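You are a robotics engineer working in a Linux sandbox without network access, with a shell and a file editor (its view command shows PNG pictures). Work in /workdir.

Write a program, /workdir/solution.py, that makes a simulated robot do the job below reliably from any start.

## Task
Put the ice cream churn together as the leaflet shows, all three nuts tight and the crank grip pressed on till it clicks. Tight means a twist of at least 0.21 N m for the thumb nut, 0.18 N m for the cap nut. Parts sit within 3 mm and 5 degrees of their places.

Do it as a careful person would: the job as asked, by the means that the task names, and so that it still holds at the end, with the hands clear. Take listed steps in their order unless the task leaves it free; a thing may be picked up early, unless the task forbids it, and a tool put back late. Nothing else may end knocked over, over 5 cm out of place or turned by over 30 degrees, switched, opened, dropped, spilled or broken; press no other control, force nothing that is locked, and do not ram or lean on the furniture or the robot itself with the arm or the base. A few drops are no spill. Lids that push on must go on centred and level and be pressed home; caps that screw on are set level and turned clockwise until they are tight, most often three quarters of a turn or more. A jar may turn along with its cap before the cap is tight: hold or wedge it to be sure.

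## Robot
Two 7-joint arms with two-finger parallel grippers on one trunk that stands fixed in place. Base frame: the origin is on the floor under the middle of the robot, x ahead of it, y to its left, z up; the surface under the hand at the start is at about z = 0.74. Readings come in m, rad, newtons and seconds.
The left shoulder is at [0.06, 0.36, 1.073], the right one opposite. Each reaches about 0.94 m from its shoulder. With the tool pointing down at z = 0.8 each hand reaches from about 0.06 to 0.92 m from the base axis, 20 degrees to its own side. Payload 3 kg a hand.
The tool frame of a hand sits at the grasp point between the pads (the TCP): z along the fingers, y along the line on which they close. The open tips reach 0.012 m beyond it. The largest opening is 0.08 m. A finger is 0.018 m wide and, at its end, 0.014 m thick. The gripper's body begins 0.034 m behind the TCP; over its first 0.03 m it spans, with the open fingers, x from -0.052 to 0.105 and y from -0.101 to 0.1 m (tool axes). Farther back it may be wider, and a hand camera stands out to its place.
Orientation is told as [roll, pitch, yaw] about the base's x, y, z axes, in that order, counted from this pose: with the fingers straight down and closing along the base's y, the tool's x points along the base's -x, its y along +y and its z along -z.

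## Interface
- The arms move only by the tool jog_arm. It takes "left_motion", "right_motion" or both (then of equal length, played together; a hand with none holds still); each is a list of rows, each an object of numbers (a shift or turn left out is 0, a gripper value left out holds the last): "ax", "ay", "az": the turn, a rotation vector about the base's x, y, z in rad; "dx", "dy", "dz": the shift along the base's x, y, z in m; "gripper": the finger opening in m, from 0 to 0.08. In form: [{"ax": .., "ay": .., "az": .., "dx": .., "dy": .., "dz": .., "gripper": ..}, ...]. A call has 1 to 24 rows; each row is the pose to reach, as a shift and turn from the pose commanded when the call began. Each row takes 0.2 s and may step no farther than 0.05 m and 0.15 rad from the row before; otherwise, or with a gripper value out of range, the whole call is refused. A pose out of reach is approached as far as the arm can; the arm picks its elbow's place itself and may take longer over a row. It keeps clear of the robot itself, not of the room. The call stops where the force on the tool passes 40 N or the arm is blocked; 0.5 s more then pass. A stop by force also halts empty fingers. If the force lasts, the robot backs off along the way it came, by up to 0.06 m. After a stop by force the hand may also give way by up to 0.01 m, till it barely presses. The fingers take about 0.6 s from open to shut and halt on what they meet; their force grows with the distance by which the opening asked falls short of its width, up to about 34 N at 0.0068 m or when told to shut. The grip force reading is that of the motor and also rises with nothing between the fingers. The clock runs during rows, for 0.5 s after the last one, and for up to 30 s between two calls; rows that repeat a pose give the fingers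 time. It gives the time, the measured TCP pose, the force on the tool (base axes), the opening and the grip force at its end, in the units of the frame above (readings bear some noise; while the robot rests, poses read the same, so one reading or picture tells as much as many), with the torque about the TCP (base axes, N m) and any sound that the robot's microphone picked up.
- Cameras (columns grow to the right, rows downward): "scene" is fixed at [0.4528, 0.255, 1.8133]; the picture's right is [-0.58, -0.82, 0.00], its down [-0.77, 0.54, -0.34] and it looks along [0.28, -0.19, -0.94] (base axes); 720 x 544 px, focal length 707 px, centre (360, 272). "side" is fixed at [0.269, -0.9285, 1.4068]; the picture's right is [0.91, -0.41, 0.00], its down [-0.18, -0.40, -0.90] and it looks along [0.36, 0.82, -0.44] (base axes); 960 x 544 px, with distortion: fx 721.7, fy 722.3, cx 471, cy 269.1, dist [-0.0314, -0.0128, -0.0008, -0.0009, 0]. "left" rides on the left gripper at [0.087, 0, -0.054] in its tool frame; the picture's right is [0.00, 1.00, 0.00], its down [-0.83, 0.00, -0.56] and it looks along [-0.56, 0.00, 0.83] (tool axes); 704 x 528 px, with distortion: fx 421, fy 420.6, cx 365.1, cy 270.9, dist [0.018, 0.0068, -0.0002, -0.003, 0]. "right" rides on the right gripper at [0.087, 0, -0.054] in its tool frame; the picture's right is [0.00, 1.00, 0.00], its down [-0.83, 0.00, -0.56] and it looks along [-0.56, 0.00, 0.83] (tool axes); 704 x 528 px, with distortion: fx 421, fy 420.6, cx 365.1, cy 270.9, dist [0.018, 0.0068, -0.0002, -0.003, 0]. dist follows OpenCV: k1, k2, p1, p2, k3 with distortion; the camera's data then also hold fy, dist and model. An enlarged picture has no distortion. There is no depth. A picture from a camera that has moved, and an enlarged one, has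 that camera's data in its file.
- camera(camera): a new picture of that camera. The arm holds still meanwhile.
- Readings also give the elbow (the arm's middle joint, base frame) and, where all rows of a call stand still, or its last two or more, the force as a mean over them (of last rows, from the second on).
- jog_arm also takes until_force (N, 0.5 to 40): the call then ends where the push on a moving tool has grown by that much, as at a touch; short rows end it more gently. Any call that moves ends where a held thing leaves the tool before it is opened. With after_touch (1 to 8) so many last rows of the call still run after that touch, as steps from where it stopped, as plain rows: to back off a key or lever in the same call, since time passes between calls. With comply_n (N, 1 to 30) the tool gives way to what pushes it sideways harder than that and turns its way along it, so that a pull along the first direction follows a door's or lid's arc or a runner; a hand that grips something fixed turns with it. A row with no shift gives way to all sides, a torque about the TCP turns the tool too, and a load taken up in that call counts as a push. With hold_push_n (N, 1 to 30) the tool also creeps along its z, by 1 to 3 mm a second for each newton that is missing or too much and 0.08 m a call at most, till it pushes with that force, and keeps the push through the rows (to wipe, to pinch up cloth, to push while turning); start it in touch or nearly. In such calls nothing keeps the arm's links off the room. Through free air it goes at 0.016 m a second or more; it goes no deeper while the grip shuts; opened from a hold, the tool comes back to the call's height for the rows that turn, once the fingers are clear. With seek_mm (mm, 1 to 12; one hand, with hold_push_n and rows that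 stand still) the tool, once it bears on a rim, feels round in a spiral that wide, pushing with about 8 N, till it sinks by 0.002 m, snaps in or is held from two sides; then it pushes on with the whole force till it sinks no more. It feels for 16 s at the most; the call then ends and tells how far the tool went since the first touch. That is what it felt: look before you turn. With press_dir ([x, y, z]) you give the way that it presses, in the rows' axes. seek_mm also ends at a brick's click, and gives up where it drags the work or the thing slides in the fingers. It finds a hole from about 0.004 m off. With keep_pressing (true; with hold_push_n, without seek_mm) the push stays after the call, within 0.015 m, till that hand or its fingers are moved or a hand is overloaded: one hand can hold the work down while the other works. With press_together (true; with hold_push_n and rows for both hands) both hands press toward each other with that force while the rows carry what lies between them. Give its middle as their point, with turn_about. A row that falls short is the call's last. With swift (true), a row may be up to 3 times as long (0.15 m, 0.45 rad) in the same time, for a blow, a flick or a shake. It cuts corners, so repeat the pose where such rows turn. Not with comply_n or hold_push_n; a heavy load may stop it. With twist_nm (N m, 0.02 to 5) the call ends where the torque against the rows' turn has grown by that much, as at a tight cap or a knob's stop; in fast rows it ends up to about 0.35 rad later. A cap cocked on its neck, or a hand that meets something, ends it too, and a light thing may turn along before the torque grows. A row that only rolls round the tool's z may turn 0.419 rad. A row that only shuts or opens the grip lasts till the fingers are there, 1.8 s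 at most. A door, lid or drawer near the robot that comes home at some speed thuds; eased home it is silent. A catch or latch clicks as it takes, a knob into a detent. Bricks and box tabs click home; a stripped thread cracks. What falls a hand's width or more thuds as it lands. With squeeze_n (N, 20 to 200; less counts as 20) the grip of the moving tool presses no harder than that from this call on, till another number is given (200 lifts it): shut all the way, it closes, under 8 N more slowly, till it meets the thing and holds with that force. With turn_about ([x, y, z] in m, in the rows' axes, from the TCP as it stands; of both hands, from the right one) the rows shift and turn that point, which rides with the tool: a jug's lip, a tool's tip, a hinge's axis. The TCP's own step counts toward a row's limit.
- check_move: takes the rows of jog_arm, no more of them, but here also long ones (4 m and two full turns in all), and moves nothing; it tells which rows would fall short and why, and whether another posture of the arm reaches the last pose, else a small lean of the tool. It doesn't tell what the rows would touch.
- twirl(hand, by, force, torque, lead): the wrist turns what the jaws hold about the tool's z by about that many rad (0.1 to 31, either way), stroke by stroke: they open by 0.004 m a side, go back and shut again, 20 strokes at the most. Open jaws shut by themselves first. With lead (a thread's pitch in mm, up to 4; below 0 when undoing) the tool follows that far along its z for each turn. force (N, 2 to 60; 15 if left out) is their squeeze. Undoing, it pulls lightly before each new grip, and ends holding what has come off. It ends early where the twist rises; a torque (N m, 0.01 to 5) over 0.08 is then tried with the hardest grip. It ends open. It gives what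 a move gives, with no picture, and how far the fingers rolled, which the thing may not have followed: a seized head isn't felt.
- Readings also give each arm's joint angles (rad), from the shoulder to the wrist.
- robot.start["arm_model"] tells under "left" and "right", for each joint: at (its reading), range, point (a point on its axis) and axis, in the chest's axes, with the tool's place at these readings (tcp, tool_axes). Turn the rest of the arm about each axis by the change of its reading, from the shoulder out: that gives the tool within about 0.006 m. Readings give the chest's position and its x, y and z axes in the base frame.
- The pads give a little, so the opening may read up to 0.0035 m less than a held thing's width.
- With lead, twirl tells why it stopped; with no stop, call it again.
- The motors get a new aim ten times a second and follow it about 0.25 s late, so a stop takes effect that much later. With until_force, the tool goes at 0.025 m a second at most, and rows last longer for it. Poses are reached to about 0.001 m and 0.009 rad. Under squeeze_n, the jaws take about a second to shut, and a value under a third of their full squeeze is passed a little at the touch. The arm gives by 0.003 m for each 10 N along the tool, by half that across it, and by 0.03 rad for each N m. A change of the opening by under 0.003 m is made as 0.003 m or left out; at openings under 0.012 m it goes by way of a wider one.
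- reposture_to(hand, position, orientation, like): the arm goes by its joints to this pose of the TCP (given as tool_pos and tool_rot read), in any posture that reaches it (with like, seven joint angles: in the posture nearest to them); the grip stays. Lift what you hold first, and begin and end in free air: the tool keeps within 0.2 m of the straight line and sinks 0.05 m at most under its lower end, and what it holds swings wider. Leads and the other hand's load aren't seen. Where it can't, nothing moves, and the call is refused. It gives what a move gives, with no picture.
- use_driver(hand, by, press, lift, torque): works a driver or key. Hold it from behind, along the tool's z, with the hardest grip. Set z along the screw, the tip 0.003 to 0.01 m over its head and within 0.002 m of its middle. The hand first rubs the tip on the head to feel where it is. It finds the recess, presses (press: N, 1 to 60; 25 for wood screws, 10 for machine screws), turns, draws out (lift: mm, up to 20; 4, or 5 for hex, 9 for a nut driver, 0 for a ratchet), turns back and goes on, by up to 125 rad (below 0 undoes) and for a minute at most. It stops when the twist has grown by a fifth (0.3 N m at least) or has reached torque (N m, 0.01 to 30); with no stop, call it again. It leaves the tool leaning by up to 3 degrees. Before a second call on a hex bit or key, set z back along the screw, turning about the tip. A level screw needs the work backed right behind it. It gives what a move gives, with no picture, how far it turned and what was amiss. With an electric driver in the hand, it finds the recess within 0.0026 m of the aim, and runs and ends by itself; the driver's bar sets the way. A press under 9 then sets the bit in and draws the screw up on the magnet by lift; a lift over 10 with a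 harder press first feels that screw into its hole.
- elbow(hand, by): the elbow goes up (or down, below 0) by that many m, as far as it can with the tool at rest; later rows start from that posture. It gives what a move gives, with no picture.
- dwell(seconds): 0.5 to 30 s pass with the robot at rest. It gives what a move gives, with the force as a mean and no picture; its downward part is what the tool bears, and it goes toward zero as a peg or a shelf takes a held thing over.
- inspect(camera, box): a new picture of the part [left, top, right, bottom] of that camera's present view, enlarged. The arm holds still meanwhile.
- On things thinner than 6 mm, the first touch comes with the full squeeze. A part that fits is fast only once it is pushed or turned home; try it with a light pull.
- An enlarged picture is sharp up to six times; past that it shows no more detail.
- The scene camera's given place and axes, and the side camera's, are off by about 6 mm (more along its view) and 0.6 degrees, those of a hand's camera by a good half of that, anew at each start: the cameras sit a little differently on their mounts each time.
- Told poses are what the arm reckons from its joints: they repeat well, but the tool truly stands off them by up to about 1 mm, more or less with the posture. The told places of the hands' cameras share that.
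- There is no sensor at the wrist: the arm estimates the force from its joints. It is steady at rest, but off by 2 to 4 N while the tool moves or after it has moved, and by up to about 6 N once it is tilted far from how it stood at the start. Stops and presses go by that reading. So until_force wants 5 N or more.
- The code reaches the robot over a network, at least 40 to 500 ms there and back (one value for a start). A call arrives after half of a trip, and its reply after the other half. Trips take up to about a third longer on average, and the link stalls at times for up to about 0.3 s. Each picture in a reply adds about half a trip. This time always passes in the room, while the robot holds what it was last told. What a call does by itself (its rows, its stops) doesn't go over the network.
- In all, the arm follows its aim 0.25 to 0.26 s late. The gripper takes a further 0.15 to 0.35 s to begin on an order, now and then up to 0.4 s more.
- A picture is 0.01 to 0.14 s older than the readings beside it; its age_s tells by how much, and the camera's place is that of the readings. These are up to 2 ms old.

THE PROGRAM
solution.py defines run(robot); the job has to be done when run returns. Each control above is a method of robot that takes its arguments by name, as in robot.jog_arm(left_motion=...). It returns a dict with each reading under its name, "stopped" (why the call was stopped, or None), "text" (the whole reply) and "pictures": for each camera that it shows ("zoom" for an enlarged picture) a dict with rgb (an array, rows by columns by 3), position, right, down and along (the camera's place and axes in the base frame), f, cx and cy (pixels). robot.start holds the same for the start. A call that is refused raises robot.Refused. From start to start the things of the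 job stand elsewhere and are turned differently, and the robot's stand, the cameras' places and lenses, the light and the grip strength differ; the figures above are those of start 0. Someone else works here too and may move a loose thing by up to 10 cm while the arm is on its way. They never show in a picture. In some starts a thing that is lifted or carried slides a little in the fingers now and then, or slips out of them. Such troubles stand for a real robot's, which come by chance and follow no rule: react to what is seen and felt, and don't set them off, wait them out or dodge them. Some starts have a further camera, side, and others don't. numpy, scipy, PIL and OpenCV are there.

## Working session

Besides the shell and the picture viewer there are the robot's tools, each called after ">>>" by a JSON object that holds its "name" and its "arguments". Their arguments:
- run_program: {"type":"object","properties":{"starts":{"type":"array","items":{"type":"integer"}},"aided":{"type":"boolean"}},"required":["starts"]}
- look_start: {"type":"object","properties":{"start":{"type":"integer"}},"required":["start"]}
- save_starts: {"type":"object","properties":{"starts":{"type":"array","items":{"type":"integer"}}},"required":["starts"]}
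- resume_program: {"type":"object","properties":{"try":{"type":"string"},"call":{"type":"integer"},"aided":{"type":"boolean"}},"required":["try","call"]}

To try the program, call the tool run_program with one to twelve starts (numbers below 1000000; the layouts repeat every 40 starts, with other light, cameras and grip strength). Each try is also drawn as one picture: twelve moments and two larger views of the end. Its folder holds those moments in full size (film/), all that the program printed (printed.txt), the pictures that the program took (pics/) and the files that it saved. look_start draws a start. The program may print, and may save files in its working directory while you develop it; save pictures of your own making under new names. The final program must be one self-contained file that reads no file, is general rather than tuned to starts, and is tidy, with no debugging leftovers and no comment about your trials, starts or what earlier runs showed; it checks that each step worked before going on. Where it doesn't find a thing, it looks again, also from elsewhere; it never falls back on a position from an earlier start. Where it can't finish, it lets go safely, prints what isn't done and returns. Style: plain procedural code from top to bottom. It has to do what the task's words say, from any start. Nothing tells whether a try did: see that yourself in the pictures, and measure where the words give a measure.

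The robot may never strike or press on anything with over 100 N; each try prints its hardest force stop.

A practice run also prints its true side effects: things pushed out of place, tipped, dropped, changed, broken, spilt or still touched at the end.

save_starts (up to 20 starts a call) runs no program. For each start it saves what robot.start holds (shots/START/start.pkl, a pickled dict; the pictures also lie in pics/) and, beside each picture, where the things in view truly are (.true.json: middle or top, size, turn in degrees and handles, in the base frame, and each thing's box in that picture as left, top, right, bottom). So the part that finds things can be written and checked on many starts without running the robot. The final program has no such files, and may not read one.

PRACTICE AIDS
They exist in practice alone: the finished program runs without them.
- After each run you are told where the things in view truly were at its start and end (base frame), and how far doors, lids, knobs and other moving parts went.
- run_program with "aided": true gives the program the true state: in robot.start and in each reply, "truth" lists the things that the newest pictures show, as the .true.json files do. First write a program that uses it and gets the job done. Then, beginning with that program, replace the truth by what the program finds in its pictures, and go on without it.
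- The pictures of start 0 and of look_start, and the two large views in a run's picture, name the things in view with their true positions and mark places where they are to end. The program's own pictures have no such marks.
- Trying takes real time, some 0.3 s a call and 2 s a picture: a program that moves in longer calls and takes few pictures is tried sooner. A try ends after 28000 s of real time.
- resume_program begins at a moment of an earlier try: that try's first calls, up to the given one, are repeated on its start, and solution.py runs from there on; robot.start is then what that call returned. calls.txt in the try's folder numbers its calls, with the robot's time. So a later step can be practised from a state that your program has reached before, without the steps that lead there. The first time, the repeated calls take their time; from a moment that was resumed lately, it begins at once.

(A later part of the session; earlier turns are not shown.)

```bash
cd /workdir; cat src/70_handle*; cat src/90_run*
```

```text
# ---------------------------------------------------------------- taking and putting down

def lower(hand, target, step=0.004, force=9):
    """Feels its way down toward the target; gives how far above it the tool came to rest."""
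    while True:
        height = tool(hand)[2, 3]
        stopped = move(hand, target, step, until_force=force)["stopped"]
        if not stopped or tool(hand)[2, 3] > height - 0.001:
            return tool(hand)[2, 3] - target[2, 3]


def rise(hand, height=HOVER):
    move(hand, within_reach(hand, shifted(tool(hand), dz=height)), 0.012)


def pick(hand, name, places, final):
    """Looks closely at a part and grips it; tells whether it is there and a grasp suits one of the places."""
    seen = False
    for _ in range(6):
        choice = plan(hand, name, places, final) if name in things else None
        if choice is None:
            return False
        _, target, grasp, width, _ = choice
        away = inv(tool(hand)) @ backed(target, HOVER)
        if seen and norm(away[:3, 3]) < 0.008 and norm(turn_of(away)) < 0.2:
            break
        park(OTHER[hand])
        calibrate(hand)
        state["aim"] = target
        travel(hand, backed(target, HOVER), opening_for(width))
        seen = look_closely(hand, name)
    else:
        raise RuntimeError("the %s could not be made out from close by" % name)
    move(hand, backed(target, HOVER))
    state["width"] = 0.0
    if lower(hand, target) < 0.003:
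        settle(hand, target)
        state["width"] = grip(hand, 0)
    note("pick", name, state["width"], things[name], hand=hand, cost=choice[0], lean=norm(yaw_and_lean(target)[1]), x=grasp[0, 3])  #D
    if not max(width - 0.005, 0.002) < state["width"] < width + 0.004:
        grip(hand, opening_for(width))
        move(hand, backed(target, HOVER), 0.012)
        raise RuntimeError("the fingers did not get hold of the " + name)
    state.update(aim=None, spot=target @ inv(grasp), final=final)
    state["held"][hand] = name, inv(grasp)
    return True


def release(hand):
    name, in_hand = state["held"].pop(hand)
    things[name] = tool(hand) @ in_hand
    grip(hand, opening_for(state["width"]))


def carry(hand, pose):
    """Takes what the hand holds through free air to this pose."""
    travel(hand, pose @ inv(state["held"][hand][1]))


def put_down(hand, place):
    """Sets the held part on the table, where it drops onto its nearest side if it is let go at a tilt."""
    name, in_hand = state["held"][hand]
    carry(hand, shifted(place, dz=0.02 + 0.03 * (name in ("canister", "dasher"))))
    measure_held(hand)
    target = place @ inv(state["held"][hand][1])
    if not clears_table(shifted(target, dz=0.003)):
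        target = place @ inv(in_hand)
    move(hand, shifted(target, dz=0.01), 0.012, until_force=9)
    lower(hand, shifted(target, dz=-0.005), 0.0015, 6)
    release(hand)
    rest = upright(0, 0, 0, yaw_of(things[name])) @ resting(name, nearest_roll(name, place))
    things[name] = shifted(rest, *(middle_of(name, things[name]) - middle_of(name, rest))[:2])
    move(hand, backed(tool(hand), HOVER), 0.012)


def move_over(hand, name, spot):
    if pick(hand, name, [spot], False):
        rise(hand)
        put_down(hand, spot)


def drag(name, hand, pose, shift):
    """Presses the shut fingertips on a part, from this pose, and drags it over the table."""
    on_part = inv(things[name]) @ pose
    park(OTHER[hand])
    calibrate(hand)
    travel(hand, backed(pose, HOVER), 0.0)
    if look_closely(hand, name) and norm((things[name] @ on_part - pose)[:3, 3]) < 0.008:
        pose = things[name] @ on_part
        move(hand, backed(pose, HOVER))
        lower(hand, shifted(pose, dz=0.008))
        lower(hand, shifted(pose, dz=-0.004), 0.002, 8)
        note("drag", name, things[name], hand=hand, shift=shift, at=tool(hand)[:3, 3] - pose[:3, 3], lean=norm(yaw_and_lean(pose)[1]), stretch=stretch(hand, pose) * 10, force=np.array(reading(hand, "wrist_force")) / 1000)  #D
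        move(hand, shifted(tool(hand), *shift), 0.004, hold_push_n=10, press_dir=[0, 0, -1])
        note("dragged", name, at=tool(hand)[:3, 3] - pose[:3, 3], force=np.array(reading(hand, "wrist_force")) / 1000)  #D
        move(hand, backed(tool(hand), HOVER), 0.012)
        things[name] = shifted(things[name], *shift)
        look_closely(hand, name)


def roll_canister(spot):
    """Presses the open jaws lightly on the top of the lying canister and leads it to the spot."""
    way = rolling_way(spot)
    park("right")
    travel("left", shifted(way[0], dz=HOVER), 0.08)
    lower("left", shifted(way[0], dz=-0.01), 0.002, 8)
    for pose in way[1:] + way[-1:]:
        move("left", shifted(pose, dz=tool("left")[2, 3] - pose[2, 3]), 0.004, hold_push_n=8)
    rise("left")
    things["canister"] = spot
    examine("canister")


def place_tub():
    """Draws the tub a little way over the table where the arms need that."""
    home = things["tub"]
    for _ in range(4):
        measure_churn()
        place = plan_tub(home)
        if norm(place - things["tub"]) < 0.008:
            return
        if not pick("left", "tub", [place], False):
            raise RuntimeError("the left hand cannot get at the tub")
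        lower("left", place @ inv(state["held"]["left"][1]), 0.003, 25)
        pose = tool("left") @ state["held"].pop("left")[1]
        update("tub", upright(*pose[:2, 3], TABLE, yaw_of(pose)))
        grip("left", opening_for(state["width"]))
        rise("left", 0.08)
    raise RuntimeError("the tub could not be brought within reach")


def on_seat(name, seat):
    best_seen = frame((0, 0, 0.1 * (name == "canister")))
    off = inv(things["tub"] @ seat @ best_seen) @ things[name] @ best_seen
    return norm(off[:2, 3]) < 0.004 and abs(off[2, 3]) < (0.005 if name in ORDER[:2] else 0.009) and off[2, 2] > 0.97


def fetch(name, seats):
    """Gets a part into the left hand, if need be by way of other places on the table, unless it is on its seat."""
    if "left" in state["held"]:
        return True
    if not survey([name], VIEWPOINTS[:2]):
        search_churn(name, seats[0])
    elif name != "canister" or state["setbacks"]:
        measure_churn()
    if name in things and on_seat(name, seats[0]):
        return False
    if stretch_for(things["tub"]) > 0.709 or things["tub"][0, 3] < 0.66:
        place_tub()
    places = [things["tub"] @ seat for seat in seats]
    for _ in range(10):
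        if not survey([name]):
            raise RuntimeError("the %s is nowhere to be seen" % name)
        if pick("left", name, places, True):
            rise("left")
            return True
        if name in things:
            action, *arguments = plan_handover(name, places)
            action(*arguments)
    raise RuntimeError("the %s could not be brought within reach" % name)


def hold_over(name, seats, height):
    """Holds a part this high over the easiest of its seats, which are given in the tub's frame; gives that place."""
    places = [things["tub"] @ seat for seat in seats]
    place = best_place("left", name, inv(state["held"]["left"][1]), state["width"], places, True)[1]
    carry("left", shifted(place, dz=height))
    if not measure_held("left"):
        raise RuntimeError("the %s does not sit in the fingers as it was taken" % name)
    if not churn_in_place("left"):
        raise RuntimeError("the churn is not where it stood")
    return place


PROBES = [np.eye(4)] + [frame(point) for point in np.vstack([spots(1.2, 0, 6), spots(2.4, 0, 10)])]


def slide_on(goal, entry, probes=PROBES):
    """Lowers the held part to the goal, above which the fit begins at the height entry.

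    Where it comes to bear too high, it is lifted and tried again a little off.
    """
    name, in_hand = state["held"]["left"]
    target = goal @ inv(in_hand)
    move("left", shifted(target, dz=max(tool("left")[2, 3] - target[2, 3], entry + 0.004)))
    short = entry + 0.004 + lower("left", shifted(target, dz=entry + 0.004), 0.002)
    for probe in probes:
        target = goal @ probe @ inv(in_hand)
        settle("left", shifted(target, dz=short))
        short = lower("left", shifted(target, dz=-0.006), 0.0012, 7) - 0.006
        note("slide", name, tool("left") @ in_hand, short=short, force=np.array(reading("left", "wrist_force")) / 1000)  #D
        if short < min(0.003, entry / 2):
            return
        rise("left", 0.004)
        short += 0.004
        if short > entry + 0.016:
            break
    rise("left", 0.02)
    raise RuntimeError("the %s does not go to its place" % name)


def press(force):
    """Presses down with this force; gives the height that the tool comes to."""
    jog("left", [{"dz": 0.0}] * 12, hold_push_n=force)
    note("press", force, tool("left")[:3, 3], np.array(reading("left", "wrist_force")) / 1000)  #D
    return tool("left")[2, 3]


def touch_top(name, height, opening):
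    """Brings the fingertips, this far apart, down on the top of a part; gives the tool's height if it were home."""
    over = hand_pose(*things[name][:2, 3], things[name][2, 3] + height + 0.012, yaw_and_lean(tool("left"))[0])
    rise("left", max(over[2, 3] + 0.015 - tool("left")[2, 3], 0.001))
    move("left", shifted(over, dz=tool("left")[2, 3] - over[2, 3]))
    grip("left", opening)
    move("left", shifted(over, dz=0.015), 0.012)
    settle("left", shifted(over, dz=0.015))
    lower("left", shifted(over, dz=-0.005), 0.0015)
    return over[2, 3]


STEPS = [
    ("find the parts", None, find_parts),
    ("place the tub", None, place_tub),
    ("seat the canister", "canister", seat_canister),
    ("seat the dasher", "dasher", seat_dasher),
    ("press on the lid", "lid", seat_lid),
    ("lay on the bridge", "bridge", seat_bridge),
    ("tighten the first thumb nut", "first nut", lambda: seat_thumb_nut("first nut", STUD_X)),
    ("tighten the second thumb nut", "second nut", lambda: seat_thumb_nut("second nut", -STUD_X)),
    ("put on the crank", "crank", seat_crank),
    ("tighten the cap nut", "cap nut", seat_cap_nut),
    ("press on the grip", "grip", seat_grip),
    ("set the crank square", None, square_crank),
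]
MOST_SETBACKS = 6


def recover(name):
    """Frees the hands after a setback. The part in work stays in the left hand for one more try, or is sought anew."""
    unfork()
    state["failed poses"] += [state["aim"]] if state["aim"] is not None else []
    state.update({"aim": None, "empty spots": []})
    for hand in SIGN:
        unlock_elbow(hand)
        if hand not in state["held"]:
            if tool(hand)[2, 3] < 0.99:
                grip(hand, max(reading(hand, "opening"), 0.044))
                rise(hand)
        elif not state["final"] or state["held"][hand][0] != name or state["setbacks"] % 2 == 0:
            put_down(hand, state["spot"])
    if name and "left" not in state["held"]:
        things.pop(name, None)
        measure_churn()


def run(robot):
    state.update({"robot": robot, "readings": robot.start, "mount": {hand: MOUNT for hand in SIGN}, "back": 0.9,
                  "held": {}, "seated": [], "forked": False, "clicked": False, "heard": "",
                  "setbacks": 0, "aim": None, "failed poses": [], "empty spots": []})
    steps = list(STEPS)
    while steps and state["setbacks"] < MOST_SETBACKS:
        title, name, step = steps[0]
        note("== " + title)  #D
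        try:
            if state["setbacks"]:
                recover(name)
            step()
            steps.pop(0)
            state.update({"setbacks": 0, "failed poses": [], "empty spots": []})
        except Exception as setback:
            print("Setback while trying to %s: %s" % (title, setback))
            on_setback(setback)  #D
            state["setbacks"] += 1
    for _ in range(2):
        try:
            if steps:
                recover(None)
            park("left")
            park("right")
            break
        except Exception as setback:
            print("Setback while clearing the hands: %s" % setback)
    print("Not done: " + "; ".join(title for title, _, _ in steps) if steps else "The churn is put together.")
```

```bash
cd /workdir; cat src/60_plan*; cat src/40_motion*
```

```text
# ---------------------------------------------------------------- choosing grasps

# Where the pads take a part, in mm: the x of an upright axis, their distance from it, their height, the step
# in degrees by which the hand may turn round that axis, and the part's width there. Last comes how far the
# hand may lean if it is to put the part on the churn; below 0, the hold serves only to move it on the table.
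NUT_HOLDS = [(0, 0, 16, 60, 26, 0), (0, 0, 16, 15, 28, -1)]
HOLDS = {
    "tub": [(0, radius, 88, 15, 11, -1) for radius in (-80.5, 80.5)],
    "canister": [(0, radius, 80, 15, 5, 0.3) for radius in (-43.65, 43.65)],
    "dasher": [(0, 0, 122.5, 15, 14, 0.45)],
    "lid": [(0, 0, 30, 15, 31, 0.3)],
    "bridge": [(x, 0, 14, 180, 32, 0.45) for x in range(-60, 61, 10)],
    "first nut": NUT_HOLDS,
    "second nut": NUT_HOLDS,
    "crank": [(0, 0, 14, 360, 27, 0), (54.7, 0, 27, 15, 8, -1)],
    "cap nut": [(0, 0, 18, 60, 26, 0), (0, 0, 18, 15, 28, -1)],
    "grip": [(0, 0, 30, 15, 25, 0)],
}
# Where they take a toppled part: the x and z of the spot, the width there and the axis along which they close.
NUT_SIDE_HOLDS = [(0, 8, 28, "x"), (0, 7.5, 15, "z")]
SIDE_HOLDS = {
    "canister": [(x, 88, 5, "x") for x in (-43.65, 43.65)],
    "dasher": [(0, 118, 14, "x"), (0, 98, 14, "x"), (0, 7, 10, "x"), (-22, 50.5, 61, "z"), (22, 50.5, 61, "z")],
    "first nut": NUT_SIDE_HOLDS,
    "second nut": NUT_SIDE_HOLDS,
    "crank": [(54.7, 25, 8, "x"), (25, 5.75, 11.5, "z")],
    "cap nut": [(0, 9, 28, "x"), (0, 10.5, 21, "z")],
    "grip": [(0, 28, 25, "x"), (0, 23, 46, "z")],
}
# Spots on the flat tops on which the shut fingers can press to drag a part that cannot be gripped where it lies.
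FLATS = {"bridge": points_mm(*[(x, 0, 12) for x in (-70, -25, 25, 70)]),
         "crank": points_mm(*[(x, y, 11.5) for x in (12, 28) for y in (-5, 0, 5)])}
HOVER = 0.055
TABLE_EDGE = 0.56
FORK_HEADING = 0.35
ORDER = ["canister", "dasher", "lid", "bridge", "first nut", "second nut", "crank", "cap nut", "grip"]


def opening_for(width):
    return min(width + 0.016, 0.08)


def upright_grasps(name, final):
    """The ways to hold a standing part: a cost, the tool's pose in the part's frame and the width."""
    found = []
    for x, radius, z, step, width, most_lean in HOLDS[name]:
        for pitch, yaw in itertools.product(np.arange(-6, 7) * 0.15, np.radians(np.arange(0, 360, step))):
            if not final or abs(pitch) < most_lean + 0.01:
                height = max(z, 2 + 12 * np.cos(pitch) + 9 * np.sin(abs(pitch)))
                pose = upright(x / 1000, 0, 0, yaw) @ hand_pose(0, radius / 1000, height / 1000, 0, pitch)
                if clearance(pose, hand_boxes(0)[4:], SHAPES[name]["cloud"]) > 0.003:
                    found.append((2 * abs(pitch) + 0.02 * abs(x) + 0.5 * (most_lean < 0), pose, width / 1000))
    return found


def side_grasps(name):
    """The ways to hold a toppled part."""
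    found = []
    on_pads = [(0, 2), (0, 6), (0, 9), (-6, 8), (6, 8)]
    for (x, z, width, axis), roll, yaw, (across, along) in itertools.product(
            SIDE_HOLDS[name], np.arange(-39, 40) * 0.08, (-np.pi / 2, np.pi / 2), on_pads):
        spot = frame((x / 1000, 0, z / 1000), (0, np.pi / 2 * (axis == "z"), 0))
        pose = spot @ frame(turn=(roll, 0, 0)) @ hand_pose(0, 0, 0, yaw) @ frame((-across / 1000, 0, -along / 1000))
        if clearance(pose, hand_boxes(opening_for(width / 1000)), SHAPES[name]["cloud"]) > 0.003:
            found.append((0.05 * (along + abs(across)) + 0.5 * (axis == "z"), pose, width / 1000))
    return found


def grasps(name, final):
    """The grasps for a part as it rests now; if final, those that serve to put it on the churn."""
    if not toppled(things[name]):
        return upright_grasps(name, final)
    return [choice for choice in side_grasps(name) if not final or name == "dasher" and choice[1][2, 3] > 0.11]


def twins(name):
    """The part's pose, and those that a nut upside down cannot be told from."""
    count = 6 if things[name][2, 2] < -0.9 else 1
    return [things[name] @ upright(0, 0, 0, turn) for turn in np.arange(count) * np.pi / 3]


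def clears_table(pose):
    boxes = hand_boxes(0.03)
    return headroom(pose, boxes[:4]) > 0.0015 and headroom(pose, boxes[4:]) > 0.005


def effort(hand, pose, boxes, cloud, limit=REACH):
    """What it costs to come down to this pose: in room, reach, lean and turn of the wrist. Infinite if impossible."""
    lean = np.arccos(np.clip(-pose[2, 2], -1, 1))
    if lean > 1.15 or not clears_table(pose):
        return np.inf
    reach = max(stretch(hand, place) for place in (pose, shifted(pose, dz=HOVER), backed(pose, HOVER)))
    turn = abs(wrist_turn(hand, pose))
    if reach > limit or turn > 2.55:
        return np.inf
    ways_off = [shifted(pose, dz=0.03)] + [backed(pose, distance) for distance in (0.03, HOVER) if lean > 0.1]
    room = min(clearance(place, boxes, cloud) for place in [pose] + ways_off)
    if room < 0.005:
        return np.inf
    failures = sum(norm(pose - failed) < 0.3 for failed in state["failed poses"])
    return 100 * max(0.02 - room, 0) + 30 * max(reach - 0.68, 0) + 3 * max(lean - 0.9, 0) + 0.1 * turn + 1.5 * failures


def ways_to_take(hand, pose, choices, cloud):
    """Those grasps that suit the part at this pose, the easiest first."""
    ways = [(cost + effort(hand, pose @ grasp, hand_boxes(opening_for(width)), cloud), grasp, width)
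            for cost, grasp, width in choices]
    return sorted((way for way in ways if way[0] < np.inf), key=lambda way: way[0])


def best_place(hand, name, grasp, width, places, final):
    """Of the places for a part, the easiest with this grasp, and its cost."""
    boxes = hand_boxes(opening_for(width))[4 if final else 0:]
    cloud, limit = (obstacles(name, "dasher"), UTMOST_REACH) if final else (obstacles(name), REACH)
    costs = [effort(hand, place @ grasp, boxes, cloud, limit) + 0.05 * norm(turn_of(inv(place) @ things[name]))
             for place in places]
    return min(costs), places[int(np.argmin(costs))]


def plan(hand, name, places, final):
    """The best way to take a part from where it rests to one of the places: cost, tool pose, grasp, width and place."""
    plans, choices, cloud = [], grasps(name, final), obstacles(name)
    if len(places) == 1:
        choices = [choice for choice in choices if clears_table(places[0] @ choice[1])]
    for pose in twins(name):
        for cost, grasp, width in ways_to_take(hand, pose, choices, cloud):
            more, place = best_place(hand, name, grasp, width, places, final)
            if name == "tub":
                pull = (place - pose)[:2, 3]
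                more += 2 - 2 * (place[:2, :3] @ grasp[:3, 3]) @ pull / norm(grasp[:2, 3]) / norm(pull)
            here = norm(turn_of(inv(tool(hand)) @ pose @ grasp)) < 0.12
            if more < np.inf:
                plans.append((cost + more - 0.5 * here, pose @ grasp, grasp, width, place))
                if len(plans) % 40 == 0:
                    break
    return min(plans, key=lambda entry: entry[0], default=None)


def plan_move(name, drawback, roll=None):
    """The cost, hand and free place on the table for moving a part, and for turning it to this roll if one is given."""
    cloud, start = obstacles(name), things[name]
    rest = resting(name, nearest_roll(name, start) if roll is None else roll)
    ground, rim = cKDTree(cloud[:, :2]), footprint(name, rest, 40)
    choices = [choice for choice in grasps(name, False) if clears_table(rest @ choice[1])]
    ways = []
    for hand in SIGN:
        found = [way for pose in twins(name) for way in ways_to_take(hand, pose, choices, cloud)]
        easiest = sorted(found, key=lambda way: way[0])[:6]
        ways += [(hand, plain, grasp, hand_boxes(opening_for(width))) for plain, grasp, width in easiest]
    turns = np.radians(np.arange(0, 360, 15 if name == "bridge" else 40))
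    nearest = TABLE_EDGE + 0.04 * toppled(start)
    grid = [upright(x, y, 0, yaw_of(start) + turn) for x, y, turn
            in itertools.product(np.arange(0.58, 0.77, 0.02), np.arange(-0.32, 0.55, 0.02), turns)]
    best = (np.inf, None, None)
    for spot in sorted(grid, key=lambda spot: norm(spot[:2, 3] - start[:2, 3])):
        cost, place = 5 * norm(spot[:2, 3] - start[:2, 3]), spot @ rest
        if not ways or cost + min(way[1] for way in ways) > best[0] - 0.4:
            break
        points = apply(spot, rim)[:, :2]
        if points[:, 0].min() < nearest or ground.query(points, distance_upper_bound=0.016)[0].min() < 0.015:
            continue
        more, hand = min((plain + effort(hand, place @ grasp, boxes, cloud), hand) for hand, plain, grasp, boxes in ways)
        if cost + more < best[0]:
            best = min(best, (cost + more + drawback(place), hand, place), key=lambda entry: entry[0])
    note("plan move", name, *best)  #D
    return best


def rolling_way(spot):
    """The poses of the left hand, astride the lying canister, that roll it to the spot and turn it there, if any."""
    start, cloud = things["canister"], obstacles("canister")
    middle, end, turn = middle_of("canister", start), middle_of("canister", spot), wrap(yaw_of(spot) - yaw_of(start))
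    motions = [frame((end - middle) * share) for share in np.linspace(0, 1, int(norm(end - middle) / 0.015) + 2)]
    motions += [turned_about(end, angle) @ motions[-1] for angle in np.linspace(0, turn, int(abs(turn) / 0.1) + 2)]
    room, body = cKDTree(cloud), apply(start, SHAPES["canister"]["cloud"][::3])
    gaps = [min(room.query(points, distance_upper_bound=0.01)[0].min(), points[:, 0].min() - TABLE_EDGE + 0.04, 0.008)
            for points in (apply(motion, body) for motion in motions)]
    for side in (-np.pi / 2, np.pi / 2) if min(gaps) > gaps[0] - 0.002 else ():
        way = [motion @ hand_pose(*middle[:2], TABLE + 0.08, yaw_of(start) + side) for motion in motions]
        if all(effort("left", pose, hand_boxes(0.08), cloud) < np.inf for pose in way):
            return way
    return []


def plan_roll(drawback):
    """The cost, hand and place for rolling and turning the lying canister, which is too wide for the jaws."""
    start, options = things["canister"], []
    for distance, turn in itertools.product(np.arange(-7, 8) * 0.02, np.arange(-10, 11) * 0.3):
        spot = shifted(turned_about(middle_of("canister", start), turn) @ start, *distance * start[:3, 0])
        options.append((10 * abs(distance) + 0.3 * abs(turn) + drawback(spot), "left", spot))
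    options = sorted((option for option in options if option[0] < np.inf), key=lambda option: option[0])
    feasible = (option for option in options if norm(option[2] - start) > 0.01 and rolling_way(option[2]))
    return next(feasible, (np.inf, None, None))


def pressing_poses(name, cloud):
    """The hands and poses with which the shut fingertips can press on the flat top of a part, the easiest first."""
    ways, boxes = [], hand_boxes(0)
    body = apply(things[name], SHAPES[name]["cloud"])
    for hand, spot, yaw, pitch in itertools.product(SIGN, FLATS[name], np.arange(24) * np.pi / 12, np.arange(-6, 7) * 0.15):
        pose = hand_pose(*apply(things[name], spot), yaw, pitch)
        pose = pose @ frame((0.007 * np.sign(pose[2, 0].round(3)), 0, -0.011))
        cost = 2 * abs(pitch) + 10 * abs(spot[0]) + effort(hand, pose, boxes, cloud, UTMOST_REACH - 0.002)
        if cost < np.inf and clearance(shifted(pose, dz=0.008), boxes, body) > 0.003:
            ways.append((cost, hand, pose))
    return sorted(ways, key=lambda way: way[0])


def plan_drag(name):
    """The hand, its pose and the shift for dragging a part by its top to where it can be gripped, if there are any."""
    start, cloud, choices = things[name], obstacles(name), grasps(name, False)
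    room, body, options = cKDTree(cloud), apply(start, SHAPES[name]["cloud"][::2]), []
    for shift in np.vstack([spots(distance, 0, 16) for distance in (45, 70, 100)]):
        gaps = [room.query(body + share * shift, distance_upper_bound=0.01)[0].min() for share in np.linspace(0, 1, 9)]
        if min(gaps) > min(gaps[0], 0.008) - 0.002 and (body + shift)[:, 0].min() > TABLE_EDGE:
            costs = [way[0] for hand in SIGN for way in ways_to_take(hand, shifted(start, *shift), choices, cloud)]
            options += [(min(costs) + 10 * norm(shift), shift)] if costs else []
    ways = pressing_poses(name, cloud) if options else []
    for _, shift in sorted(options, key=lambda option: option[0]):
        for _, hand, pose in ways[:60]:
            if all(effort(hand, shifted(pose, *share * shift), hand_boxes(0), cloud, UTMOST_REACH) < np.inf
                   for share in (1, 0.75, 0.5, 0.25)):
                return hand, pose, shift
    return None


def plan_handover(name, seats):
    """How to move or turn a part so that the left hand can take it to the churn, or else how to make room round it.

    Gives the function that does it, and its arguments.
    """
    cloud, roll = obstacles(name), roll_of(things[name])
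    body = cKDTree(apply(things[name], SHAPES[name]["cloud"]))
    if not toppled(things[name]):
        wanted = [choice for choice in grasps(name, True) if choice[1][2, 2] < -0.999]
    elif name == "dasher":
        wanted = [choice for choice in grasps(name, True)
                  if best_place("left", name, *choice[1:], seats, True)[0] < np.inf]
    else:
        goal = np.pi / 2 if abs(roll) > 2.4 else 0.0
        rolls = [goal + short * (1 if goal else np.sign(roll)) for short in (0, 0.1, 0.2, 0.3)
                 if short < 0.25 or name != "grip"]
        for next_roll in rolls:
            _, hand, spot = plan_move(name, lambda spot: 0, next_roll)
            if hand:
                return move_over, hand, name, spot
        wanted = [choice for choice in side_grasps(name) if clears_table(resting(name, rolls[-1]) @ choice[1])]

    def drawback(spot):
        return min((way[0] for way in ways_to_take("left", spot, wanted, cloud)), default=np.inf)

    def in_the_way(spot):
        return 0 if body.query(spot[:3, 3])[0] > 0.15 and spot[1, 3] < -0.1 else np.inf

    rolling = name == "canister" and toppled(things[name])
    _, hand, spot = plan_roll(drawback) if rolling else plan_move(name, drawback)
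    if hand:
        return (roll_canister, spot) if rolling else (move_over, hand, name, spot)
    way = plan_drag(name) if name in FLATS and not toppled(things[name]) else None
    if way:
        return drag, name, *way
    loose = [other for other in ORDER if other in things and other != name and other not in state["seated"]]
    gaps = {other: body.query(things[other][:3, 3])[0] for other in loose}
    for other in sorted((other for other in loose if gaps[other] < 0.13), key=gaps.get):
        _, hand, spot = plan_move(other, in_the_way)
        if hand:
            return move_over, hand, other, spot
    raise RuntimeError("neither hand can get at the " + name)


def fork_pose(tub, distance):
    """The right hand, level and with its camera down, at this distance from the churn's axis."""
    return upright(*tub[:2, 3], TABLE + 0.15, FORK_HEADING) @ hand_pose(-distance, 0, 0, 0, -np.pi / 2 - 0.03)


def stretch_for(tub):
    """How far an arm has to stretch at most for the work on a tub that stands here."""
    studs = [stretch("left", hand_pose(*apply(tub, (x, 0, 0.17)))) for x in (-STUD_X, STUD_X)]
    return max(*studs, stretch("right", fork_pose(tub, 0.06)))


def plan_tub(home):
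    """A place for the tub, close to its home, where its studs are in reach and the other parts have room."""
    room, tub, needs = cKDTree(obstacles("tub", *state["seated"])), things["tub"], []
    for name in [name for name in ORDER if name in things and name not in state["seated"]]:
        cloud = obstacles("tub", *ORDER[:ORDER.index(name) + 1])
        ways = [(hand, way) for hand in SIGN for way in ways_to_take(hand, things[name], grasps(name, False), cloud)]
        if ways and norm(things[name][:2, 3] - tub[:2, 3]) < 0.3:
            needs.append((name, sorted(ways, key=lambda way: way[1][0])))
    best_cost, best = np.inf, tub
    shifts = itertools.product(np.arange(-14, 11) * 0.01, np.arange(-10, 13) * 0.01)
    for shift in sorted(shifts, key=norm):
        cost, place = 25 * norm(shift) + 0.8 * any(shift), shifted(tub, *shift)
        if cost >= best_cost:
            break
        cost += 3 * (any(shift) and norm(place[:2, 3] - home[:2, 3]) > 0.043)
        cloud = apply(place, SHAPES["tub"]["cloud"])
        if stretch_for(place) > 0.703 - 0.006 * any(shift) or place[0, 3] < 0.68:
            continue
        if any(shift) and min(room.query(cloud - share * np.r_[shift, 0], distance_upper_bound=0.02)[0].min()
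                              for share in (0, 0.4)) < 0.015:
            continue
        for name, ways in needs:
            least = np.inf
            for hand, (plain, grasp, width) in ways:
                if plain >= least:
                    break
                gap = clearance(things[name] @ grasp, hand_boxes(opening_for(width)), cloud)
                if gap > 0.01:
                    least = min(least, plain + 100 * max(0.022 - gap, 0))
            cost += min(max(least - ways[0][1][0] - 1, 0), 10)
        if cost < best_cost:
            best_cost, best = cost, place
    note("plan tub", "tub", best_cost, best, shift=best[:3, 3] - tub[:3, 3])  #D
    return best


# ---------------------------------------------------------------- moving the arms

SHOULDERS = {"left": np.array([0.06, 0.36, 1.073]), "right": np.array([0.06, -0.36, 1.073])}
SIGN = {"left": 1, "right": -1}
OTHER = {"left": "right", "right": "left"}
REACH, UTMOST_REACH = 0.706, 0.716
ROW_KEYS = ("dx", "dy", "dz", "ax", "ay", "az")

state = {}
things = {}


def send(control, **arguments):
    reply = getattr(state["robot"], control)(**arguments)
    if "left_tool_pos" in reply:
        state["readings"] = reply
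    state["heard"] += "".join(line for line in reply["text"].splitlines() if line.startswith("heard"))
    return reply


def reading(hand, name):
    return state["readings"][hand + "_" + name]


def tool(hand):
    return frame(reading(hand, "tool_pos"), Rotation.from_euler("xyz", reading(hand, "tool_rot")).as_rotvec()) @ DOWN


def hand_pose(x, y, z, yaw=0.0, pitch=0.0):
    """A tool pose with the fingers down; a pitch below 0 swings them away from the camera's side."""
    return upright(x, y, z, yaw) @ frame(turn=(0, pitch, 0)) @ DOWN


def backed(pose, distance):
    return pose @ frame((0, 0, -distance))


def heading(hand, pose):
    way = pose[:3, 3] - SHOULDERS[hand]
    return np.arctan2(way[1], way[0])


def stretch(hand, pose):
    """How far the arm has to stretch from its shoulder to its wrist for this pose of the tool."""
    way = pose[:3, 3] - 0.207 * pose[:3, 2] - SHOULDERS[hand]
    along = way @ pose[:3, 2]
    return np.hypot(along, norm(way - along * pose[:3, 2]) - 0.088)


def within_reach(hand, pose, limit=REACH + 0.004):
    """The pose, drawn toward the shoulder as far as it takes to reach it."""
    back = -0.002 * np.array([np.cos(heading(hand, pose)), np.sin(heading(hand, pose))])
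    while stretch(hand, pose) > limit:
        pose = shifted(pose, *back)
    return pose


def yaw_and_lean(pose):
    axis = np.cross((0, 0, -1.0), pose[:3, 2])
    lean = axis * np.arctan2(norm(axis), -pose[2, 2]) / max(norm(axis), 1e-9)
    return yaw_of(frame(turn=-lean) @ pose @ DOWN), lean


def wrist_turn(hand, pose):
    """The tool's yaw, counted from the middle of the wrist's range, which spans 2.86 rad either way.

    A yaw beyond the ends of that range is counted to the side on which the wrist stands now.
    """
    side = 0.2 * SIGN[hand] * (reading(hand, "joint angles")[6] + 0.785)
    return side + wrap(yaw_and_lean(pose)[0] - heading(hand, pose) + SIGN[hand] * 0.785 - side)


def between(hand, start, end, step=0.045):
    """Poses from start to end, turning the way round that stays within the wrist's range."""
    yaws = [wrist_turn(hand, pose) + heading(hand, pose) - SIGN[hand] * 0.785 for pose in (start, end)]
    first, last = (np.r_[pose[:3, 3], yaw_and_lean(pose)[1], yaw] for pose, yaw in zip((start, end), yaws))
    change = last - first
    count = int(max(norm(change[:3]) / step, norm(change[3:6]) / 0.14 + abs(change[6]) / 0.14)) + 1
    steps = (first + change * (index + 1) / count for index in range(count))
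    return [frame(values[:3], values[3:6]) @ upright(0, 0, 0, values[6]) @ DOWN for values in steps]


def row(start, end):
    return dict(zip(ROW_KEYS, map(float, np.r_[end[:3, 3] - start[:3, 3], turn_of(end @ inv(start))])))


def jog(hand, rows, **options):
    reply = send("jog_arm", **{hand + "_motion": rows}, **options)
    if hand in state["held"] and ("left the tool" in (reply["stopped"] or "") or reading(hand, "opening") < 0.0015):
        name = state["held"].pop(hand)[0]
        del things[name]
        raise RuntimeError("the %s slipped out of the fingers" % name)
    return reply


def follow(hand, poses, opening=None, **options):
    """Moves the tool through the poses; gives the last reply, which tells of a stop."""
    poses = [tool(hand)] + [within_reach(hand, pose, UTMOST_REACH) for pose in poses]
    for first in range(0, len(poses) - 1, 20):
        rows = [row(poses[first], pose) for pose in poses[first + 1:first + 21]]
        if opening is not None:
            rows = [dict(values, gripper=opening) for values in rows]
        reply = jog(hand, rows, **options)
        if reply["stopped"]:
            break
    return reply


def move(hand, target, step=0.045, **options):
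    return follow(hand, between(hand, tool(hand), target, step), **options)


def settle(hand, target):
    """Takes out what a move has left of error."""
    for _ in range(3):
        error = inv(tool(hand)) @ target
        if norm(error[:3, 3]) < 0.0006 and norm(turn_of(error)) < 0.004:
            break
        move(hand, target)


def grip(hand, opening):
    jog(hand, [dict(gripper=float(min(opening, 0.08)))])
    return reading(hand, "opening")


# ---------------------------------------------------------------- keeping clear

def obstacles(*left_out):
    """Points on all known things, and on a slope behind them that stands for the leaflet."""
    clouds = [apply(pose, SHAPES[name]["cloud"]) for name, pose in things.items() if name not in left_out]
    y, height = np.meshgrid(np.arange(-0.4, 0.5, 0.02), np.arange(0, 0.28, 0.02))
    clouds.append(np.c_[state["back"] + 0.7 * height.ravel(), y.ravel(), TABLE + height.ravel()])
    return np.vstack(clouds)


def clearance(pose, boxes, cloud):
    """The least distance (up to 0.04 m) from boxes that ride with the pose to the points."""
    points = apply(inv(pose), cloud)
    points = points[((points > boxes[:, 0].min(0) - 0.04) & (points < boxes[:, 1].max(0) + 0.04)).all(1)]
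    outside = np.maximum(boxes[:, None, 0] - points, points - boxes[:, None, 1]).clip(0)
    return np.sqrt((outside ** 2).sum(2).min(initial=0.04 ** 2))


def headroom(pose, boxes):
    """How high the boxes stay above the table."""
    return pose[2, 3] + (boxes * pose[2, :3]).min(1).sum(1).min() - TABLE


def load_boxes(hand):
    """The hand's boxes, with one more for what it holds and for how far that could slide down."""
    boxes = hand_boxes(max(reading(hand, "opening"), 0.0))
    if hand in state["held"]:
        name, in_hand = state["held"][hand]
        points = apply(in_hand, SHAPES[name]["cloud"])
        slide = np.clip(0.012 - points[:, 2].min(), 0, 0.04) - 0.01
        points = np.vstack([points, points - slide * tool(hand)[2, :3]])
        boxes = np.vstack([boxes, [[points.min(0), points.max(0)]]])
    return boxes


def route(hand, target, opening):
    """The lowest way up, across and down to the target that passes everything with room to spare."""
    start = tool(hand)
    boxes = np.vstack([load_boxes(hand), hand_boxes(opening or 0.0)])
    cloud = obstacles(*[name for name, _ in state["held"].values()])
    lowest = max(start[2, 3], target[2, 3], TABLE + 0.06)
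    for height in np.arange(lowest, max(lowest, 1.1) + 0.01, 0.02):
        up, over = (within_reach(hand, shifted(pose, dz=height - pose[2, 3])) for pose in (start, target))
        level_ends = [pose for pose in (start, target) if pose[2, 3] > height - 0.01]
        room = min([0.025] + [clearance(pose, boxes, cloud) - 0.002 for pose in level_ends])
        if all(clearance(pose, boxes, cloud) >= max(room, 0.012) and headroom(pose, boxes) > 0.005
               for pose in [up] + between(hand, up, over, 0.015)):
            break
    poses = []
    for first, last in ((start, up), (up, over), (over, target)):
        if norm(first - last) > 0.003 or last is target:
            poses += between(hand, first, last, 0.03 if hand in state["held"] else 0.045) + [last]
    return poses


def travel(hand, target, opening=None):
    """Goes through free air to the target, which has open room above it."""
    reply = follow(hand, route(hand, target, opening), opening)
    error = inv(tool(hand)) @ target
    if norm(error[:3, 3]) > 0.012 or norm(turn_of(error)) > 0.12:
        raise RuntimeError("the %s arm did not get where it was sent (%s)" % (hand, reply["stopped"] or "out of reach"))


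def unlock_elbow(hand):
    """Bends an elbow back that has been stretched through its dead point."""
    angles = list(reading(hand, "joint angles"))
    if angles[3] < 0.47:
        target = within_reach(hand, shifted(tool(hand), dz=0.06), REACH - 0.02)
        send("reposture_to", hand=hand, position=target[:3, 3].tolist(), orientation=list(reading(hand, "tool_rot")),
             like=angles[:3] + [1.1] + angles[4:])


def park(hand):
    target = hand_pose(0.47, SIGN[hand] * 0.42, 1.03)
    if norm(tool(hand) - target) > 0.05:
        travel(hand, target)
```

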